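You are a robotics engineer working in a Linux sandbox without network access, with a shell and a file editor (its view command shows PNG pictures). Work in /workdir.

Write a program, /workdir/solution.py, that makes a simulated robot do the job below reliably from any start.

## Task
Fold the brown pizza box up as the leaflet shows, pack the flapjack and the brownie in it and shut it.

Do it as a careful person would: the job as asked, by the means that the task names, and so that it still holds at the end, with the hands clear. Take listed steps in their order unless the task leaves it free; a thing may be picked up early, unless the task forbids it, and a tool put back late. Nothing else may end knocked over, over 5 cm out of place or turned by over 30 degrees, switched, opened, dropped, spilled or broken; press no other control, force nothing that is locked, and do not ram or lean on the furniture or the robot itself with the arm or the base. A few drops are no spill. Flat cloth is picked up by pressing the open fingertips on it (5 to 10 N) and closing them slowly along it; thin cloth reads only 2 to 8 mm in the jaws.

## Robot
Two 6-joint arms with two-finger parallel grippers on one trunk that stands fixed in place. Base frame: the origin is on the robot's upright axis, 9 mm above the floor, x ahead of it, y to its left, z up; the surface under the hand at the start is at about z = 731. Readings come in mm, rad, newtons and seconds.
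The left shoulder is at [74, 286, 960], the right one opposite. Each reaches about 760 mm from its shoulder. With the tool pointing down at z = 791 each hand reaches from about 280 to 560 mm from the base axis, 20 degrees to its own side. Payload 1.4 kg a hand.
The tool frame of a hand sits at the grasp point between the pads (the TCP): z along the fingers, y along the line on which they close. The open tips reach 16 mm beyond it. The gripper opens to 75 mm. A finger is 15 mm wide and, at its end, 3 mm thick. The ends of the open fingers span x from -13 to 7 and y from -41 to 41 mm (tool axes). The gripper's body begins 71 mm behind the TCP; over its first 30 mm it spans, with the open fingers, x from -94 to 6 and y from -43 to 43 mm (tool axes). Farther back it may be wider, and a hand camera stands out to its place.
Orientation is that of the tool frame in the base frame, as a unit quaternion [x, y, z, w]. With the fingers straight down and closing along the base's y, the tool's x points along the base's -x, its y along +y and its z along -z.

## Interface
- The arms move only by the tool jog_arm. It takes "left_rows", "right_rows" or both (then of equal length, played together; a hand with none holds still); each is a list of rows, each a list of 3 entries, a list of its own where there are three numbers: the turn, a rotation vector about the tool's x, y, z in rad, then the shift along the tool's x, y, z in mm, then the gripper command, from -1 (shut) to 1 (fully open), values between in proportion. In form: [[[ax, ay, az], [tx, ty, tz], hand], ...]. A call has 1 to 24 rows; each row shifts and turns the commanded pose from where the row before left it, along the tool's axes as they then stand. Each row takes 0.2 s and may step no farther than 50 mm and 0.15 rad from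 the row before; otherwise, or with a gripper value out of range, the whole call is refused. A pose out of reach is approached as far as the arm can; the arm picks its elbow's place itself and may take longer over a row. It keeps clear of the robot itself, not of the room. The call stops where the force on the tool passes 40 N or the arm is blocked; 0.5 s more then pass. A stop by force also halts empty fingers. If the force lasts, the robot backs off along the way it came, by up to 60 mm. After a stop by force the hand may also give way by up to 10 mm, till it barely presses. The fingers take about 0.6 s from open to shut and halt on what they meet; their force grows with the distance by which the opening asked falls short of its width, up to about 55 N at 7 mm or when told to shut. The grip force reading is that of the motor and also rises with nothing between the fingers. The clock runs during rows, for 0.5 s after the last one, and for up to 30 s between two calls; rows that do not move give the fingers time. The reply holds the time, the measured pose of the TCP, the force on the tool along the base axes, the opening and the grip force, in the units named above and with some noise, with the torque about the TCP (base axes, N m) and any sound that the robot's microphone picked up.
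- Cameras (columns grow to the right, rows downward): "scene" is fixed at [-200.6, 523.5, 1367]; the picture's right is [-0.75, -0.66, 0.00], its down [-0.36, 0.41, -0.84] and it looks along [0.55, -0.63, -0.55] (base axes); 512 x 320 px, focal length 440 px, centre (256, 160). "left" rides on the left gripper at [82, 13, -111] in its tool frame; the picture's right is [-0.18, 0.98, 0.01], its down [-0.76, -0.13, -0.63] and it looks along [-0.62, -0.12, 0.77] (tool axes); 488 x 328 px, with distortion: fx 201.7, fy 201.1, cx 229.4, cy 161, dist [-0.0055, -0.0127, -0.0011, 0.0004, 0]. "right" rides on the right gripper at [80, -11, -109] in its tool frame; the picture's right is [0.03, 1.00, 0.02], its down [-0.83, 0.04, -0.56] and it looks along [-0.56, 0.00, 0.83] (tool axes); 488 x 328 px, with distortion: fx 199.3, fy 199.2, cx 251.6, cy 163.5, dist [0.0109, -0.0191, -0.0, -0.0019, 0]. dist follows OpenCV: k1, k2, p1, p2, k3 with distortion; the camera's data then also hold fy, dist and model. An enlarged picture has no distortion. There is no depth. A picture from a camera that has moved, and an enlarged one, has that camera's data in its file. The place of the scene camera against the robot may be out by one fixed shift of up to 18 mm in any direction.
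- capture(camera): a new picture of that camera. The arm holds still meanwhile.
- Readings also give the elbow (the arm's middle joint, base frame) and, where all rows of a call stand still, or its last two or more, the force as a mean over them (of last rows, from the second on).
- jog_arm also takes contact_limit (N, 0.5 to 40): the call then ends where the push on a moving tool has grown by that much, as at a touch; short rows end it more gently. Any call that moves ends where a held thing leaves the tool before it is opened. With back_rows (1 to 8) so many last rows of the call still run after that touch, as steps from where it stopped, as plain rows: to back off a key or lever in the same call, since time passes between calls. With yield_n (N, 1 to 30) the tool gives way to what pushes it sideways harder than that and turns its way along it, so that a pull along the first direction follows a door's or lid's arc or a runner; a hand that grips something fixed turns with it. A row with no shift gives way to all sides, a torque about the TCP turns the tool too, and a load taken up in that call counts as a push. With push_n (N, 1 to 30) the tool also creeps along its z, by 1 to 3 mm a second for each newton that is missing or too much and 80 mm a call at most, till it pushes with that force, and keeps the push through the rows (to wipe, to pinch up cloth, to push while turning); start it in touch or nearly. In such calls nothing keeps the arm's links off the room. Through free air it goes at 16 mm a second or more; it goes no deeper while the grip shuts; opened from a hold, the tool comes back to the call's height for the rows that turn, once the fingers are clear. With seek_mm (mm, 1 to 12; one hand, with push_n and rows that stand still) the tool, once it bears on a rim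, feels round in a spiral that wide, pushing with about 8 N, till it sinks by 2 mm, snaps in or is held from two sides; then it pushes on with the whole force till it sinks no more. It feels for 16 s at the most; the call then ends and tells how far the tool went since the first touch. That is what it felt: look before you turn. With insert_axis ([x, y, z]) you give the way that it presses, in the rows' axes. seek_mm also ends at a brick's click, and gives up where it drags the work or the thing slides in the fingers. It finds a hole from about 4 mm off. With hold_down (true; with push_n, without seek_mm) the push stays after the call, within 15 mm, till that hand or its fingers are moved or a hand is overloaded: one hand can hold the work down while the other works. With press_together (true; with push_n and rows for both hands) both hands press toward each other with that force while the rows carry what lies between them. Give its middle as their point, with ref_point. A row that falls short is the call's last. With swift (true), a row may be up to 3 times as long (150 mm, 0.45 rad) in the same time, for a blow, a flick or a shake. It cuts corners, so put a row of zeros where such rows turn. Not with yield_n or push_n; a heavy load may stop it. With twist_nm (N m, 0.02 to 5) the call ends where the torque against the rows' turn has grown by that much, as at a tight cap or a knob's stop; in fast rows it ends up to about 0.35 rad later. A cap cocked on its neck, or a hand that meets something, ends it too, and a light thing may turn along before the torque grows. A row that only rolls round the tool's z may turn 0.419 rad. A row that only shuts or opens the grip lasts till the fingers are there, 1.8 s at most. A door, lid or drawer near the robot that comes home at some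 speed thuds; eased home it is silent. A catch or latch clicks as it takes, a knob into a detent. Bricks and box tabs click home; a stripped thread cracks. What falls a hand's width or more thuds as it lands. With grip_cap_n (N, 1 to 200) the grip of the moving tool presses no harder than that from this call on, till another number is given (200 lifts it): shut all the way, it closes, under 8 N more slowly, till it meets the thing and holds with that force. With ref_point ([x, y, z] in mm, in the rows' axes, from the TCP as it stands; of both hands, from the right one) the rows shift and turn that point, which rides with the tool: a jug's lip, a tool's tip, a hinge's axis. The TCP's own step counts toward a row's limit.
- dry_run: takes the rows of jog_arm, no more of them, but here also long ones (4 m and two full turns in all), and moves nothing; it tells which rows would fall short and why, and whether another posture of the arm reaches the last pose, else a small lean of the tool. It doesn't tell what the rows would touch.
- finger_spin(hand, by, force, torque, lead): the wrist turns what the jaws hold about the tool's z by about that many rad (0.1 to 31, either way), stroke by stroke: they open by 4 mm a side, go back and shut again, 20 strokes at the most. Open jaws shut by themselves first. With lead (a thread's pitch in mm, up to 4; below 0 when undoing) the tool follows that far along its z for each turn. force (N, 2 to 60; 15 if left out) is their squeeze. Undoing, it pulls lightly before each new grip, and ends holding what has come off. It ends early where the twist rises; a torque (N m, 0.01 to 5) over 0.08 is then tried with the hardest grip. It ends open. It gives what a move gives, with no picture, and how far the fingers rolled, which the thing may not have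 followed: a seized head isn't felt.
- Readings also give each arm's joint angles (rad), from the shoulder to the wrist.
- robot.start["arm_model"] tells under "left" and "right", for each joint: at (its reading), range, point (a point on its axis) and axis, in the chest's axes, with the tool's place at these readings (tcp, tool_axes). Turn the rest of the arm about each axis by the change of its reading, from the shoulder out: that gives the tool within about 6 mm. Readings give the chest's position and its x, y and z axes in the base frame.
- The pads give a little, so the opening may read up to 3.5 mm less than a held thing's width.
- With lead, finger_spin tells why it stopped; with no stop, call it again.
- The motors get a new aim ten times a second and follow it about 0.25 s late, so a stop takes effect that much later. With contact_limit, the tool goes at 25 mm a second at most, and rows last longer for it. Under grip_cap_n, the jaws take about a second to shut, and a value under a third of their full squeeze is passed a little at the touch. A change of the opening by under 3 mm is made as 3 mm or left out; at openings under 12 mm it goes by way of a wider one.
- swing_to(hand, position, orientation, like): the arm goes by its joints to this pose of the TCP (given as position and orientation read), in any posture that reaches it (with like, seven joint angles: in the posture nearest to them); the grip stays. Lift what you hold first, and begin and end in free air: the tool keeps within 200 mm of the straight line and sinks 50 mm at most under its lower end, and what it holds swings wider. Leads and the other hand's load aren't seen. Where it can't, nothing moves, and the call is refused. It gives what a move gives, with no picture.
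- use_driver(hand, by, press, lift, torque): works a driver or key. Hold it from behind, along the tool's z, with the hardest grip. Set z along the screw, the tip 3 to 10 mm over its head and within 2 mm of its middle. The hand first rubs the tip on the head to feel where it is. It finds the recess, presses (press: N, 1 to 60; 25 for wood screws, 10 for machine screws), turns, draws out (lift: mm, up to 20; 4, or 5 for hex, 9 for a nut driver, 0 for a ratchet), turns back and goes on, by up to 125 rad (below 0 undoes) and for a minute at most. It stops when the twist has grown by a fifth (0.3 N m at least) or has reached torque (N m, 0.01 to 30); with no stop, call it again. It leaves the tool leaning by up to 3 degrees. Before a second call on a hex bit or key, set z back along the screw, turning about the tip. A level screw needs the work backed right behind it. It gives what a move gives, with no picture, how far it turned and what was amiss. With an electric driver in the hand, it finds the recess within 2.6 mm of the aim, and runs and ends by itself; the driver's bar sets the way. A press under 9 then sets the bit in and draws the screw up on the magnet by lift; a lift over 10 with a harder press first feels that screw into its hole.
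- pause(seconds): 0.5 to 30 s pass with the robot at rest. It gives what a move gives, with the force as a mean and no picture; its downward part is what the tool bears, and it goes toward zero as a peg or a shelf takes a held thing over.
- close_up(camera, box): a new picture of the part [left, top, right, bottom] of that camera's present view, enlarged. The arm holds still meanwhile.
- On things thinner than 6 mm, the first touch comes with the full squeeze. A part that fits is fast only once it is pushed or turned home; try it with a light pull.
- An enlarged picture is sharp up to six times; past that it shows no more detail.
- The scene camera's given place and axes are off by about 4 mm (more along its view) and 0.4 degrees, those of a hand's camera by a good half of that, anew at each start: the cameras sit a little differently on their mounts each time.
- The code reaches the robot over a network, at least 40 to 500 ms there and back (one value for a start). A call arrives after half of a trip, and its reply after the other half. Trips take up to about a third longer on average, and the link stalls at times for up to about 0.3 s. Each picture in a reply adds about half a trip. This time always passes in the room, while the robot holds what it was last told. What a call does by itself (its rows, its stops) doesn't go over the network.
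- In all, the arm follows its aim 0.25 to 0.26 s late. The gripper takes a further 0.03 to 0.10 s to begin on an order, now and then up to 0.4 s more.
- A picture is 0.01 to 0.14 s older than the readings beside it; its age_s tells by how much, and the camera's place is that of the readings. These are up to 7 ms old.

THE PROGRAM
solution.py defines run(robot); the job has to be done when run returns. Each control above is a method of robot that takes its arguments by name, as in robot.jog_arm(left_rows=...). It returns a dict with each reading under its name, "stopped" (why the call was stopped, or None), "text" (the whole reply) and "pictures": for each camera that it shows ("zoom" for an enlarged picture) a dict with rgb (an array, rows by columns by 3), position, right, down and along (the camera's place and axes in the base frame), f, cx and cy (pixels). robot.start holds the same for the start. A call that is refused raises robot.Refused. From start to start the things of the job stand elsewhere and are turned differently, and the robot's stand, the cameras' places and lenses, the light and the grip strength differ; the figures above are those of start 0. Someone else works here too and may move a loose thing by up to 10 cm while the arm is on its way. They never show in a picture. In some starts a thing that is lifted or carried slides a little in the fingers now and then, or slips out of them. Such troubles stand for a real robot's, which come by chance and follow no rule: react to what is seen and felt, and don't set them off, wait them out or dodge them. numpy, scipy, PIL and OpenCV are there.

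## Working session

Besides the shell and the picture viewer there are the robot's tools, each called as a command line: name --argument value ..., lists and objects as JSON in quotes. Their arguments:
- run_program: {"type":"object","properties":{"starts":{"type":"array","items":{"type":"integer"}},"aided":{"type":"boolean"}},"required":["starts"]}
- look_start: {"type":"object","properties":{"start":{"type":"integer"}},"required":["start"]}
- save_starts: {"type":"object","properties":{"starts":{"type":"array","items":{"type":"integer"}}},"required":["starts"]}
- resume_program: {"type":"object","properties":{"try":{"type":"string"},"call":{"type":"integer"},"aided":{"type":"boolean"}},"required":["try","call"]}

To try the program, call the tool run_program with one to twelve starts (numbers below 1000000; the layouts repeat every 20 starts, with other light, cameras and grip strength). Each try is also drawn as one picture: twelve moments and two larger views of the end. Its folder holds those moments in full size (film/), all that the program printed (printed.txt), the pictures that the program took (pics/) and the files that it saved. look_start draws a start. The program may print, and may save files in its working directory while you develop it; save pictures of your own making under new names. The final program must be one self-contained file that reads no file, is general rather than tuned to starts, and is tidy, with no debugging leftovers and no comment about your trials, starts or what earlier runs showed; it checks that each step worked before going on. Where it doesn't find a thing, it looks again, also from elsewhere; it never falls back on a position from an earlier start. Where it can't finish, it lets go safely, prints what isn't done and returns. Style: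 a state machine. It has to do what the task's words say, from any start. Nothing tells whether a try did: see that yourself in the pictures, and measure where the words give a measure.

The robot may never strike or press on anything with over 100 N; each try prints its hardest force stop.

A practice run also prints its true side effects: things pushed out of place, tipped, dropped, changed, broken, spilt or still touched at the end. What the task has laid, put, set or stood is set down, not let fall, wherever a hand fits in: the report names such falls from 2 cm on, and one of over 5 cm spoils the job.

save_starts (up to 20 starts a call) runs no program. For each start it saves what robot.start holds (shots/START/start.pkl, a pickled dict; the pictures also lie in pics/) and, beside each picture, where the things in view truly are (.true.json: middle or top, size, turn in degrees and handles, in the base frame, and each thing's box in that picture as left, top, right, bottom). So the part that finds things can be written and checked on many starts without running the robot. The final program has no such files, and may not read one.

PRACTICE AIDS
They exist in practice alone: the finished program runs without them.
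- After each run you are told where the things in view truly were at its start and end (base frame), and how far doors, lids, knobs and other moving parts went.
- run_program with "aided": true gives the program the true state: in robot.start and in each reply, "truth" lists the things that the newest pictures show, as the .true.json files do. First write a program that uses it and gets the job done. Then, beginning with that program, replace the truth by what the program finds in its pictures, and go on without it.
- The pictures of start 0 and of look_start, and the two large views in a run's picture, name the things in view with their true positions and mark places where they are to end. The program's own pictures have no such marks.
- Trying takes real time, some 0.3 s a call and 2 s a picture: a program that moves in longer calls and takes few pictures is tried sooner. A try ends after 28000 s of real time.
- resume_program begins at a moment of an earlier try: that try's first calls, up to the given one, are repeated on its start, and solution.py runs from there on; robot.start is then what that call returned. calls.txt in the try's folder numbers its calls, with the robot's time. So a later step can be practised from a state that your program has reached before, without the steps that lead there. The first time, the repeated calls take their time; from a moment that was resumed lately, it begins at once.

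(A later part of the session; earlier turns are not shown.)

```bash
cd /workdir && ls && wc -l dev/*.py 2>/dev/null
```

```text
__pycache__
build.py
d.sh
dev
ed.py
feas.py
mock.py
my
old
pics
runs
shots
show.py
solution.py
start0
   151 dev/arm.py
    92 dev/belief.py
    82 dev/box.py
    53 dev/clear.py
   104 dev/dbg.py
   414 dev/fold.py
   205 dev/job.py
   133 dev/kin.py
   173 dev/look.py
    94 dev/pack.py
   240 dev/rig.py
   297 dev/see.py
    20 dev/truth.py
    14 dev/viz.py
  2072 total
```

```bash
cd /workdir && cat dev/head.txt dev/box.py dev/arm.py dev/belief.py
```

```text
"""Folds the brown pizza box as its leaflet shows, packs the flapjack and the brownie in it and shuts it.

The arms are soft and their readings are off, so both are first calibrated against the flat blank with their own
cameras. The state machine (class Job) then goes through the leaflet's steps. After each stroke the box is measured
in a picture, and a stroke that fell short is made again.
"""
from kin import *  #DEV

# The blank, in mm, lying flat: u runs across it, v toward its front, from the middle of its floor.
CARD = 3.0
SIDE_U, SIDE_END = 86.5, 134.5
FLOOR_V, EAR_V = 91.5, 88.3
TOP_V, INNER_V, INNER_END = 139.5, 146.5, 192.0
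LID_V, FLAP_V, FLAP_END = -139.7, -313.0, -352.6
WING_U, WING_END = 82.4, 121.9


def across(*corners):
    """Outline that is symmetric across the blank, from its corners on the +u side."""
    return list(corners) + [(-u, v) for u, v in reversed(corners)]


def blank_panels():
    """name: (parent, point on the crease, direction from the crease into the panel, outline)."""
    panels = {
        "floor": (None, None, None, across((SIDE_U, -FLOOR_V), (SIDE_U, FLOOR_V))),
        "front": ("floor", (0, FLOOR_V), (0, 1), across((SIDE_U, FLOOR_V), (87.8, 97), (87.8, TOP_V))),
        "top": ("front", (0, TOP_V), (0, 1), across((83.5, TOP_V), (83.5, INNER_V))),
        "inner": ("top", (0, INNER_V), (0, 1), across(
            (83.5, INNER_V), (80, INNER_END), (64.5, INNER_END), (63.5, 195), (31.5, 195), (30.5, INNER_END))),
        "back": ("floor", (0, -FLOOR_V), (0, -1), across((SIDE_U, -FLOOR_V), (SIDE_U, LID_V))),
        "lid": ("back", (0, LID_V), (0, -1), across((WING_U, LID_V), (WING_U, FLAP_V))),
        "flap": ("lid", (0, FLAP_V), (0, -1), across((77, FLAP_V), (65.5, FLAP_END))),
    }
    for tag, s in (("+", 1), ("-", -1)):
        def mirrored(*corners):
            return [(s * u, v) for u, v in corners]
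        panels["side" + tag] = ("floor", (s * SIDE_U, 0), (s, 0), mirrored(
            (SIDE_U, -EAR_V), (SIDE_END, -EAR_V), (SIDE_END, EAR_V), (SIDE_U, EAR_V)))
        panels["front ear" + tag] = ("side" + tag, (s * 111, EAR_V), (0, 1), mirrored(
            (90, EAR_V), (90, 147.5), (122.5, 147.5), (132.6, 128), (132.6, EAR_V)))
        panels["back ear" + tag] = ("side" + tag, (s * 111, -EAR_V), (0, -1), mirrored(
            (90, -EAR_V), (90, -143.3), (122.5, -143.3), (132.6, -124), (132.6, -EAR_V)))
        panels["wing" + tag] = ("lid", (s * WING_U, -240), (s, 0), mirrored(
            (WING_U, -146.5), (90.5, -148), (100, -154.5), (108, -165), (WING_END, -190), (WING_END, -291),
            (WING_U, -306)))
    return panels


PANELS = blank_panels()
CREASES = [name for name in PANELS if name != "floor"]


def panel_frames(angles):
    """Where each panel of the flat blank goes when the creases stand at these angles (degrees)."""
    frames = {"floor": np.eye(4)}
    for name in CREASES:
        parent, point, (du, dv), _ = PANELS[name]
        hinge = about(np.array([*point, CARD / 2]), (dv, -du, 0), np.radians(angles.get(name, 0.0)))
        frames[name] = frames[parent] @ hinge
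    return frames


def carried_by(creases):
    """The panels that move when these creases bend."""
    moved = []
    for name in CREASES:
        if name in creases or PANELS[name][0] in moved:
            moved.append(name)
    return moved


def camera_frame(picture):
    axes = np.array([picture["right"], picture["down"], picture["along"]]).T
    return frame(Rotation.from_matrix(axes).as_matrix(), picture["position"])


def to_pixels(picture, points):
    """Pixel columns and rows of points that are given in the camera's own axes."""
    xy = points[..., :2] / np.maximum(points[..., 2:], 1.0)
    if picture.get("dist") is not None:
        k1, k2, p1, p2, k3 = picture["dist"]
        x, y = xy[..., 0], xy[..., 1]
        r2 = np.minimum(x * x + y * y, 2.6)
        gain = 1 + r2 * (k1 + r2 * (k2 + r2 * k3))
        xy = np.stack([x * gain + 2 * p1 * x * y + p2 * (r2 + 2 * x * x),
                       y * gain + p1 * (r2 + 2 * y * y) + 2 * p2 * x * y], -1)
    return xy * [picture["f"], picture.get("fy", picture["f"])] + [picture["cx"] - 0.5, picture["cy"] - 0.5]
from box import *  #DEV

FULL_OPEN = 75.0
DRAG = np.array([7, 21, 15, 13, 15, 15]) * 1e-3         # rad by which friction lets each joint trail
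STIFFNESS = np.array([80, 80, 80, 10, 10, 10]) * 1e3    # N mm / rad
TIP = np.array([0.0, 0.0, 16.0])
UP = np.array([0.0, 0.0, 1.0])

# An arm's unknown errors: foot turn and shift, joint zeros, sag under weight, play, hand turn and shift.
ERROR_MEAN = np.r_[0, -0.02, 0, 0, 0, 0, [0] * 6, 0.008, 0, 0.008, 0.015, 0.003, [0.001] * 5, [0] * 6]
ERROR_SPREAD = np.r_[[0.008] * 3, [12] * 3, 0.015, 0.02, 0.02, 0.05, 0.03, 0.07, 0.015, 0.015, 0.015, 0.02,
                     [0.001] * 6, [0.005] * 3, [1.5] * 3]


class Trouble(Exception):
    """A step did not work."""


class Way:
    """A waypoint: true hand pose, opening, force to press with at a point of the hand, mm per row, the only
    standing panels that the fingers may touch (None: any), and whether the box is no obstacle at all."""

    def __init__(self, pose, opening=None, push=(0, 0, 0), step=20.0, at=TIP, touch=None, on_box=False):
        self.pose, self.opening, self.step, self.at, self.touch, self.on_box = pose, opening, step, at, touch, on_box
        self.push = np.r_[push, np.cross(pose[:3, :3] @ (at - TIP), push)]


class Arm:
    """One arm: what it was told, what it reads, and where its hand truly is."""

    def __init__(self, side, start):
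        self.side = side
        self.chain = Chain(start["arm_model"][side], np.array(start["chest position"]))
        self.errors = ERROR_MEAN.copy()
        self.aim = np.array(start["arm_model"][side]["at"])[JOINTS]
        self.opening, self.push, self.lead = FULL_OPEN, np.zeros(6), np.zeros(6)
        self.holding = False
        self.read(start)
        self.wanted = self.q.copy()
        self.mount = inverse(self.chain.pose(self.aim)) @ camera_frame(start["pictures"][side])
        self.lens = self.mount.copy()

    def read(self, reply):
        q = np.array(reply[self.side + "_joint angles"])[JOINTS]
        J = self.chain.jacobian(q)[:3]
        miss = np.array(reply[self.side + "_position"]) - self.chain.pose(q)[:3, 3]
        self.q = q + J.T @ np.linalg.solve(J @ J.T + 4e4 * np.eye(3), miss)
        self.width = reply[self.side + "_gripper_width"]
        self.force = np.array(reply.get(self.side + "_mean force", reply[self.side + "_wrist_force"]))

    def let_be(self):
        """Takes the place that the arm has got to as the one that it was told."""
        self.aim, self.wanted, self.push, self.lead = self.q.copy(), self.q.copy(), np.zeros(6), np.zeros(6)

    def back_drag(self, q):
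        """The friction against turning each joint backward; the shoulder then lifts the arm's weight."""
        reach = np.linalg.norm((self.chain.pose(q)[:3, 3] - self.chain.points[0])[:2])
        return np.r_[DRAG[0], 0.003 + 6e-5 * reach, DRAG[2:]]

    def strain(self):
        """To which side of its play each joint is drawn, from -1 to 1."""
        return np.clip((self.aim - self.q) / DRAG, -1, 1)

    def corrected(self, q, strain=0.0, slopes=False):
        """True hand pose at these joint readings; with slopes, also its change (hand axes) with each error."""
        e, chain = self.errors, self.chain
        lever = -chain.jacobian(q, (-44, 0, -90))[2] / [1, 400, 300, 100, 100, 1]
        bends = np.hstack([np.eye(6), np.diag(lever)[:, 1:5], -np.eye(6) * strain])
        true = q + bends @ e[6:22]
        R = turn(e[:3])
        T = frame(R, e[3:6] + chain.points[1] - R @ chain.points[1]) @ chain.pose(true) @ frame(turn(e[22:25]), e[25:])
        if not slopes:
            return T
        J = chain.jacobian(true)
        back = T[:3, :3].T
        foot = np.block([[back, np.zeros((3, 3))], [back @ np.cross(np.eye(3), T[:3, 3] - chain.points[1]).T, back]])
        return T, np.hstack([foot, np.vstack([back @ R @ J[3:], back @ R @ J[:3]]) @ bends, np.eye(6)])

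    def pose(self):
        return self.corrected(self.q, self.strain())

    def goal(self):
        """The pose that was last asked for."""
        return self.corrected(self.wanted)

    def joints_for(self, pose):
        read = pose
        for _ in range(3):
            q = self.chain.solve(read)
            read = self.chain.pose(q) @ inverse(self.corrected(q)) @ pose
        return self.chain.solve(read)

    def press_angles(self, q, push):
        return self.chain.jacobian(q, TIP).T @ push / STIFFNESS

    def lines(self, ways):
        """Steps (joints, opening, push) along straight lines through the waypoints."""
        T, opening, push, steps = self.goal(), self.opening, self.push, []
        for way in ways:
            to_open = opening if way.opening is None else way.opening
            swing = np.linalg.norm(turn_vector(T[:3, :3].T @ way.pose[:3, :3]))
            length = max(np.linalg.norm(way.pose[:3, 3] - T[:3, 3]), 100 * swing, abs(to_open - opening) / 2,
                         2 * np.linalg.norm((way.push - push)[:3]))
            count = max(1, int(np.ceil(max(length / way.step, swing / 0.09) - 1e-3)))
            for share in np.arange(1, count + 1) / count:
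                steps.append((self.joints_for(blend(T, way.pose, share)), opening + share * (to_open - opening),
                              push + share * (way.push - push)))
            T, opening, push = way.pose, to_open, way.push
        return steps

    def sweep(self, route, opening=FULL_OPEN):
        """Steps along straight lines of the joints, eased at both ends."""
        legs = (np.abs(np.diff(route, axis=0)) / [0.06, 0.06, 0.06, 0.08, 0.08, 0.09]).max(1) + 1e-6
        count = int(legs.sum()) + 2
        gone = legs.sum() * (1 - np.cos(np.pi * np.arange(1, count + 1) / count)) / 2
        joints = np.array([np.interp(gone, np.r_[0, legs.cumsum()], angles) for angles in np.transpose(route)])
        return [(q, opening, np.zeros(6)) for q in joints.T]

    def aims(self, steps):
        """What to tell the joints and the fingers for these steps; each joint is led by what friction takes back."""
        aims = []
        for q, opening, push in steps:
            self.lead = np.clip(self.lead + 5 * (q - self.wanted), -0.95 * self.back_drag(q), 0.95 * DRAG)
            self.wanted, self.opening, self.push = q, opening, push
            aims.append((q + self.lead + self.press_angles(q, push), opening))
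        return aims

    def trimmed_aim(self):
        """An aim that takes up what each joint still lacks."""
        lack = self.wanted - self.q + self.errors[16:22] * self.strain()
        drag = np.where(lack > 0, DRAG, self.back_drag(self.q))
        lead = np.sign(lack) * np.clip((self.aim - self.q) * np.sign(lack), 0.75 * drag, 1.6 * drag)
        self.lead = np.where(np.abs(lack) > 0.0012, lead, self.aim - self.wanted)
        return self.wanted + self.lead, self.opening

    def spaced(self, aims):
        """The aims within the joints' ranges, with more between those that lie over a row apart."""
        spaced, A = [], self.chain.pose(self.aim)
        for aim, opening in aims:
            aim = np.clip(aim, self.chain.limits[:, 0] + 0.015, self.chain.limits[:, 1] - 0.015)
            B = self.chain.pose(aim)
            spin, shift = np.linalg.norm(twist(inverse(A) @ B).reshape(2, 3), axis=1)
            count = int(max(shift / 48, spin / 0.145)) + 1
            spaced += [(self.chain.solve(blend(A, B, i / count)), opening) for i in range(1, count)] + [(aim, opening)]
            A = B
        return spaced

    def row(self, aim, opening):
        step = twist(inverse(self.chain.pose(self.aim)) @ self.chain.pose(aim))
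        self.aim = aim
        return [step[:3].tolist(), step[3:].tolist(), float(np.clip(2 * opening / FULL_OPEN - 1, -1, 1))]
from arm import *  #DEV
from see import *  #DEV

TABLE = 740.0       # the table's height by definition; the true one shows in the arms' fitted errors
JITTER = np.diag([0.002] * 3 + [0.5] * 3) ** 2


class Belief:
    """What is known of the box and of the arms' errors; every sight of the box improves both."""

    def __init__(self, start):
        self.left, self.right = self.arms = Arm("left", start), Arm("right", start)
        self.angles, self.former, self.rigid = dict.fromkeys(CREASES, 0.0), {}, ()
        self.places, self.drifts, self.sights = [np.zeros(3)], [(np.zeros(3), np.array([500, 500, 3.0]))], []
        self.covariance = np.diag(np.r_[ERROR_SPREAD, ERROR_SPREAD, 0, 0, 0] ** 2)

    def box(self, epoch=-1):
        return lying(*self.places[epoch], TABLE)

    def box_moved(self, by_mm, by_rad, to=None):
        """Notes that the box may now be so far from where it was, or from where it was taken to."""
        self.places.append(np.array(self.places[-1] if to is None else to, float))
        spread = np.array([by_mm, by_mm, by_rad])
        self.drifts.append((self.places[-1] - self.places[-2], 3 * spread))
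        grow = np.eye(len(self.covariance))
        grow = np.vstack([grow, grow[-3:]])
        self.covariance = grow @ self.covariance @ grow.T
        self.covariance[-3:, -3:] += np.diag(spread ** 2)

    def expect(self, angles):
        """Notes that some creases are about to be bent, and where they should come to rest."""
        self.former = {**{name: self.angles[name] for name in angles}, **self.former}
        self.angles = {**self.angles, **angles}

    def predict(self, arm, q, strain, epoch):
        """Hand pose in the box's axes, and its change (hand axes) with every unknown."""
        T, slopes = arm.corrected(q, strain, slopes=True)
        B, count = self.box(epoch), len(ERROR_MEAN)
        H = np.zeros((6, len(self.covariance)))
        first = count * self.arms.index(arm)
        H[:, first:first + count] = slopes
        back, first = T[:3, :3].T, 2 * count + 3 * epoch
        H[3:, first:first + 2] = -back[:, :2]
        H[:, first + 2] = -np.r_[back[:, 2], back @ np.cross([0, 0, 1], T[:3, 3] - B[:3, 3])]
        return inverse(B) @ T, H

    def adjust(self):
        """Fits the arms' errors and the box's places to all sights so far."""
        count, size = len(ERROR_MEAN), len(self.covariance)
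        links = np.eye(size)
        links[2 * count + 3:, 2 * count:-3] -= np.eye(size - 2 * count - 3)
        mean = np.concatenate([ERROR_MEAN, ERROR_MEAN] + [d[0] for d in self.drifts])
        weight = np.concatenate([ERROR_SPREAD, ERROR_SPREAD] + [d[1] for d in self.drifts]) ** -2.0
        for sweep in range(4):
            x = np.concatenate([self.left.errors, self.right.errors] + self.places)
            normal, pull = links.T * weight @ links, links.T * weight @ (mean - links @ x)
            for arm, q, strain, epoch, seen, information in self.sights:
                T, H = self.predict(arm, q, strain, epoch)
                miss = twist(inverse(T) @ seen)
                trust = H.T @ information / (1 + (miss @ information @ miss / 20 if sweep > 1 else 0))
                normal, pull = normal + trust @ H, pull + trust @ miss
            self.covariance = np.linalg.inv(normal)
            x = x + self.covariance @ pull
            self.left.errors, self.right.errors = x[:count], x[count:2 * count]
            self.places = list(x[2 * count:].reshape(-1, 3))

    def measure(self, arm, picture, place=None):
        """Fits the box to a picture from a hand's camera, starting where it should be or at another place."""
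        T, H = self.predict(arm, arm.q, arm.strain(), len(self.places) - 1)
        prior = 2 * H @ self.covariance @ H.T + 9 * JITTER
        if place is not None:
            T = inverse(lying(*place, TABLE)) @ self.box() @ T
        record(self, picture, T, arm.lens, prior, self.angles, self.former, self.rigid)  #DEV
        return (*measure_box(picture, T, arm.lens, prior, self.angles, self.former, self.rigid), T, prior)

    def take_in(self, arm, picture):
        """Learns from a picture, and gives whether it showed the box and all that was in doubt."""
        base, bent, T, prior = self.measure(arm, picture)
        report(self, arm, picture, base, bent)  #DEV
        if len(base.match) < 16 or base.match.mean() < 0.38 or base.weakest < 0.28:
            return False
        if base.shift @ np.linalg.solve(prior, base.shift) > 8:
            self.box_moved(8, 0.04)
        gained = np.linalg.inv(base.covariance) - 0.9 * np.linalg.inv(prior)
        shift = np.linalg.solve(gained, np.linalg.solve(base.covariance, base.shift))
        self.sights.append((arm, arm.q, arm.strain(), len(self.places) - 1, T @ shifted(shift),
                            np.linalg.inv(np.linalg.inv(gained) + JITTER)))
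        self.adjust()
        if len(bent.match) < 4 or bent.match.mean() < 0.36:
            return False
        self.angles, self.former = bent.angles, {}
        return True
```

```bash
cd /workdir && cat dev/rig.py dev/clear.py
```

```text
from belief import *  #DEV
from clear import *  #DEV
from itertools import product
from contextlib import contextmanager, suppress

PARKED = np.array([-0.25, 0.1, 1.6, 1.3, 1.57, 0.0])
RAISED = np.array([0.25, 1.45, 1.25])       # shoulder, elbow and wrist with the hand high above everything
ARMS_APART = 24.0
MOST_LACK = 13.0


class Rig(Belief):
    """Moves both arms and keeps them clear of each other, of the robot and of the box."""

    def __init__(self, robot):
        super().__init__(robot.start)
        self.robot, self.heard = robot, ""

    # Motion

    def send(self, aims, rest=1, **options):
        """Plays the arms' aims together, and some rows of rest. Card that springs away from a finger stops
        the robot as a lost load would; the move then goes on from there."""
        aims = {arm: arm.spaced(its) for arm, its in aims.items()}
        count = max(map(len, aims.values())) + rest
        aims = {arm: its + its[-1:] * (count - len(its)) for arm, its in aims.items()}
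        for first in range(0, count, 24):
            rows = {arm.side + "_rows": [arm.row(*aim) for aim in its[first:first + 24]] for arm, its in aims.items()}
            reply = self.robot.jog_arm(**rows, **options)
            for arm in self.arms:
                arm.read(reply)
            if reply.get('heard'): debug('! sound', reply['heard'])  #DEV
            self.heard += reply.get("heard") or ""
            stopped = reply["stopped"] or ""
            if "left the tool" in stopped and not (self.left.holding or self.right.holding):
                debug('!', stopped[:60])  #DEV
                row = re.search(r"row (\d+)", stopped)
                done = first + (int(row[1]) - 1 if row else 0)
                remaining = {arm: aims[arm][done:] if arm in aims else [(arm.aim, arm.opening)] for arm in self.arms}
                for arm in self.arms:
                    arm.aim = arm.q.copy()
                return self.send(remaining, **options)
            if stopped or "out of reach" in reply["text"]:
                for arm in self.arms:
                    arm.let_be()
                raise Trouble("a move was cut short: %s" % (stopped or "out of reach"))

    def play(self, steps, **options):
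        for arm, its in steps.items():
            if min(arm.chain.margin(q) for q, _, _ in its) < 0.01:
                debug(min((q for q, _, _ in its), key=arm.chain.margin).round(2).tolist())  #DEV
                raise Trouble("the %s hand can't reach" % arm.side)
        self.send({arm: arm.aims(its) for arm, its in steps.items()}, **options)

    def go(self, arm, *ways, **options):
        self.play({arm: arm.lines(ways)}, **options)

    def wait(self, seconds):
        for _ in range(int(np.ceil(seconds / 30))):
            reply = self.robot.pause(seconds=float(seconds / np.ceil(seconds / 30)))
            for arm in self.arms:
                arm.read(reply)

    def reset(self, arm):
        """Tells the robot anew, as an absolute pose, that an arm in free air is meant to be where it is."""
        debug('! reset', arm.side, (1000 * (arm.aim - arm.q)).round())  #DEV
        arm.let_be()
        T = arm.chain.pose(arm.aim)
        with suppress(self.robot.Refused):
            arm.read(self.robot.swing_to(hand=arm.side, position=T[:3, 3].tolist(), like=np.insert(arm.aim, 2, 0).tolist(),
                                         orientation=Rotation.from_matrix(T[:3, :3]).as_quat().tolist()))

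    def trim(self, arm, within=0.8):
        """Nudges a hand in free air until it is where it was asked to be."""
        for _ in range(5):
            if np.linalg.norm(apply(arm.pose(), TIP) - apply(arm.goal(), TIP)) < within:
                break
            self.send({arm: [arm.trimmed_aim()]})

    def follow(self, arm, ways, axes, low, high, force, slack=5.0):
        """Goes through the waypoints against a load, which is learned on the way in each waypoint's own axes
        and kept within bounds. The waypoints go along when the box and the hand that holds it give way.
        Gives how many of them were reached."""
        force, holder = np.array(force, float), self.other(arm)
        held = apply(holder.pose(), TIP)
        for reached, (way, R) in enumerate(zip(ways, axes)):
            for tries in range(16, -1, -1):
                pose = frame(origin=(apply(holder.pose(), TIP) - held) * [1, 1, 0]) @ way.pose
                self.go(arm, Way(pose, way.opening, R @ force, way.step, way.at))
                lag = R.T @ (apply(pose, way.at) - apply(arm.pose(), way.at))
                give = (R.T @ arm.chain.jacobian(arm.q, way.at)[:3]) ** 2 @ (1 / STIFFNESS)
                was, force = force, np.clip(force + 0.7 * lag / give, low, high)
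                debug("follow", reached, was, lag, (pose - way.pose)[:2, 3], watch(self))  #DEV
                if lag[0] < slack and abs(force[1] - was[1]) * give[1] < slack:
                    break
                if lag[0] >= slack and (was[0] >= high[0] or not tries):
                    return reached
        return len(ways)

    # Planning

    def other(self, arm):
        return self.left if arm is self.right else self.right

    @contextmanager
    def supposing(self, angles):
        """Lets moves be planned for the box as it is going to be."""
        present, self.angles = self.angles, {**self.angles, **angles}
        try:
            yield
        finally:
            self.angles = present

    def cramp(self, spheres, touch=(), aloft=True):
        """By how many mm an arm would lack room from the robot, the box and the table; aloft, also from what
        may lie on the table."""
        local = np.c_[apply(inverse(self.box()), spheres[:, :3]), spheres[:, 3]]
        fingers, frames = 2 * len(FINGER), panel_frames(self.angles)
        gaps = panel_gaps(local, frames)
        standing = [gaps[name][:fingers].min() for name, T in frames.items()
                    if touch is not None and name not in touch and T[2, 2] < 0.98]
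        heights = local[:, 2] - local[:, 3]
        lacks = [trunk_lack(spheres), 14 - min(gap[fingers:].min() for gap in gaps.values()),
                 58 - heights.min() if aloft else 16 - heights[fingers:].min(), 2 * (9 - min(standing, default=9))]
        self.why = lacks  #DEV
        return max(0, *lacks)

    def rate(self, arm, plan, options):
        """(lack of room, option, spheres) for each option whose waypoints, plan(option), the arm can reach."""
        for rank, option in enumerate(options):
            worst, filled = 0, []
            for way in plan(option):
                q = arm.joints_for(way.pose)
                aim = q + arm.press_angles(q, way.push)
                worst = max(worst, 120 * (0.15 - min(arm.chain.margin(q), 0.1 + arm.chain.margin(aim))))
                if worst <= MOST_LACK:
                    spheres = arm_spheres(arm, q, way.opening)
                    filled.append(spheres[spheres[:, 3] > 3.5])
                    worst = max(worst, 0 if way.on_box else self.cramp(spheres, way.touch, False),
                                trunk_lack(arm_spheres(arm, aim, way.opening)) if way.push.any() else 0)
                if worst > MOST_LACK:
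                    if os.environ.get('WHY'): print(option, len(filled), round(worst), np.round(getattr(self, "why", 0)), q.round(2).tolist())  #DEV
                    break
            else:
                yield worst + 2 * rank / len(options), option, np.vstack(filled)

    def choose(self, arm, plan, options):
        """The first of the options that leave an arm most room to work alone; the other one is parked."""
        other = self.other(arm)
        self.park(other)
        others = arm_spheres(other, other.q, other.width)
        best, least = None, MOST_LACK + 2
        for lack, option, spheres in self.rate(arm, plan, options):
            if os.environ.get('WHY'): print(option, lack, sphere_gap(spheres, others))  #DEV
            lack += max(0, ARMS_APART - sphere_gap(spheres, others))
            if lack < least:
                best, least = option, lack
            if least < 2:
                break
        debug("! choose", arm.side, best, round(least, 1))  #DEV
        if best is None:
            raise Trouble("the %s hand has no room to work" % arm.side)
        return best

    def choose_both(self, arm, plan, options, others_plan, others_options):
        """An option for each arm, such that they can work side by side."""
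        firsts, seconds = (sorted(self.rate(*its), key=lambda rated: rated[0]) for its in
                           ((arm, plan, options), (self.other(arm), others_plan, others_options)))
        best, least = None, MOST_LACK + 2
        for first, second in sorted(product(firsts[:50], seconds[:50]), key=lambda pair: pair[0][0] + pair[1][0]):
            if first[0] + second[0] >= least:
                break
            if os.environ.get('WHY'): print('pair', first[1], second[1], round(first[0]), round(second[0]), round(sphere_gap(first[2], second[2])))  #DEV
            lack = first[0] + second[0] + max(0, ARMS_APART - sphere_gap(first[2], second[2]))
            if lack < least:
                best, least = (first[1], second[1]), lack
        debug("! choose", arm.side, best, round(least, 1), len(firsts), len(seconds))  #DEV
        if best is None:
            raise Trouble("the hands have no room to work together")
        return best

    def travel(self, arm, q, opening=FULL_OPEN, first=False):
        """Takes a hand through free air to these joint angles, over the box and round the other arm,
        which is parked if this one goes first and finds it in the way."""
        other = self.other(arm)
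        others = arm_spheres(other, other.q, other.width)

        def raised(q, by):
            return np.r_[q[0], q[1:4] + by * (RAISED - q[1:4]), q[4:]]

        def lack(route):
            passed = (arm_spheres(arm, a + share * (b - a), opening)
                      for a, b in zip(route, route[1:]) for share in np.arange(0.05, 1, 0.1))
            return max(max(self.cramp(spheres), ARMS_APART - sphere_gap(spheres, others)) for spheres in passed)

        best, least = None, np.inf
        for by in (0, 0.2, 0.45, 0.7, 1):
            route = [arm.wanted] + [raised(arm.wanted, by), raised(q, by)] * (by > 0) + [q]
            cost = lack(route) + 2 * by
            if cost < least:
                best, least = route, cost
            if cost < 2 * by + 1:
                break
        if first and least > 4:
            self.park(other)
            return self.travel(arm, q, opening)
        if least > 10: debug("! travel", arm.side, round(least), max([round(self.cramp(arm_spheres(arm, a + t * (b - a), opening))), i, round(t, 2), np.argmax(self.why).item()] for i, (a, b) in enumerate(zip(best, best[1:])) for t in np.arange(0.05, 1, 0.1).tolist()))  #DEV
        if least > 22:
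            raise Trouble("the %s hand has no free way" % arm.side)
        self.play({arm: arm.sweep(best, opening)}, rest=2)

    def park(self, arm):
        if not np.allclose(arm.wanted, PARKED):
            self.travel(arm, PARKED)

    def hover(self, arm, way, height=85.0, first=True):
        """Takes a hand to a height over a waypoint."""
        lift = TABLE + height - apply(way.pose, TIP)[2]
        self.travel(arm, arm.joints_for(frame(origin=lift * UP) @ way.pose), way.opening, first)

    def lift_off(self, arm, height=85.0):
        """Stops pressing, where the hand has got to, and raises it straight up."""
        here = frame(arm.goal()[:3, :3], (arm.pose() if arm.push.any() else arm.goal())[:3, 3])
        lift = max(TABLE + height - apply(here, TIP)[2], 10)
        self.go(arm, Way(frame(origin=6 * UP) @ here, step=10), Way(frame(origin=lift * UP) @ here, step=15))
        if np.abs(arm.aim - arm.q).max() > 0.075:
            self.reset(arm)

    def back_out(self, arm):
        """Lets go of the card and draws a hand back above the box: along its fingers, or else upward."""
        for back in (-arm.pose()[:3, 2], UP, unit((0.6, 0, 1))):
            here = arm.pose()
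            length = (TABLE + 100 - apply(here, TIP)[2]) / max(back[2], 0.6)
            if length > 25:
                ways = [Way(here, min(arm.width + 14, FULL_OPEN), step=4), Way(frame(origin=length * back) @ here, step=8)]
                with suppress(Trouble):
                    self.send({arm: arm.aims(arm.lines(ways))})
            self.reset(arm)
            if length <= 25:
                return
from box import *  #DEV
from scipy.spatial import ConvexHull
from scipy.spatial.distance import cdist

HULLS = {name: ConvexHull(panel[3]).equations for name, panel in PANELS.items()}


def beads(a, b, radius_a, radius_b=None):
    """Spheres (x, y, z, radius) in a row from a to b."""
    radius_b = radius_a if radius_b is None else radius_b
    count = int(np.linalg.norm(np.subtract(b, a)) / (0.5 * (radius_a + radius_b) + 3)) + 2
    return np.linspace([*a, radius_a], [*b, radius_b], count)


FINGER = np.vstack([
    beads((4.5, 1.3, 14.7), (3, 3, -14), 1.3, 3), beads((-4.5, 1.3, 14.7), (-48, 4, -30), 1.3, 4),
    beads((-48, 4, -30), (-88, 6, -54), 4, 6), beads((3, 3, -14), (3, 3, -56), 3), beads((3, 3.5, -14), (2, 20, -56), 3, 4),
    beads((-12, 3.3, -8), (-25, 12, -50), 3.3, 12), beads((0, 18, -62), (-88, 10, -62), 7)])
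PALM = np.vstack([beads((x, -33, -80), (x, 33, -80), 14) for x in (-7, -32, -57, -82)]
                 + [beads((-44, 0, -110), (-44, 0, -175), 31)])


def arm_spheres(arm, q, opening):
    """The fingers, and the rest of the hand and arm, as spheres at these joint readings."""
    T, chain = arm.corrected(q), arm.chain
    lens = arm.lens[:3, 3] - 11 * arm.lens[:3, 2]
    finger = FINGER + [0, opening / 2, 0, 0]
    hand = np.vstack([finger, finger * [1, -1, 1, 1], PALM, beads((-15, 0, lens[2]), lens, 6), [[*lens, 17]]])
    hand[:, :3] = apply(T, hand[:, :3])
    moved = chain.links(q)
    elbow, wrist, motor = (apply(moved[j], chain.points[j]) + arm.errors[3:6] for j in (2, 3, 4))
    motor += moved[4][:3, :3] @ [-20, 0, 0]
    return np.vstack([hand, beads(elbow, wrist, 42), [[*motor, 38]]])


def panel_gaps(spheres, frames):
    """For each panel, the distance from it of each sphere (box axes)."""
    gaps = {}
    for name, T in frames.items():
        local = apply(inverse(T), spheres[:, :3])
        beside = np.maximum((local[:, :2] @ HULLS[name][:, :2].T + HULLS[name][:, 2]).max(1), 0)
        gaps[name] = np.hypot(beside, np.maximum(np.abs(local[:, 2] - CARD / 2) - CARD / 2, 0)) - spheres[:, 3]
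    return gaps


def sphere_gap(some, others):
    return (cdist(some[:, :3], others[:, :3]) - some[:, 3:] - others[:, 3]).min()


def trunk_lack(spheres):
    """How much too near the spheres are to the shelf that the arms stand on."""
    out = np.abs(spheres[:, :3] - [0, 0, 840]) - [150, 440, 25]
    return 1.5 * (40 - (np.linalg.norm(np.maximum(out, 0), axis=1) + np.minimum(out.max(1), 0) - spheres[:, 3]).min())
```

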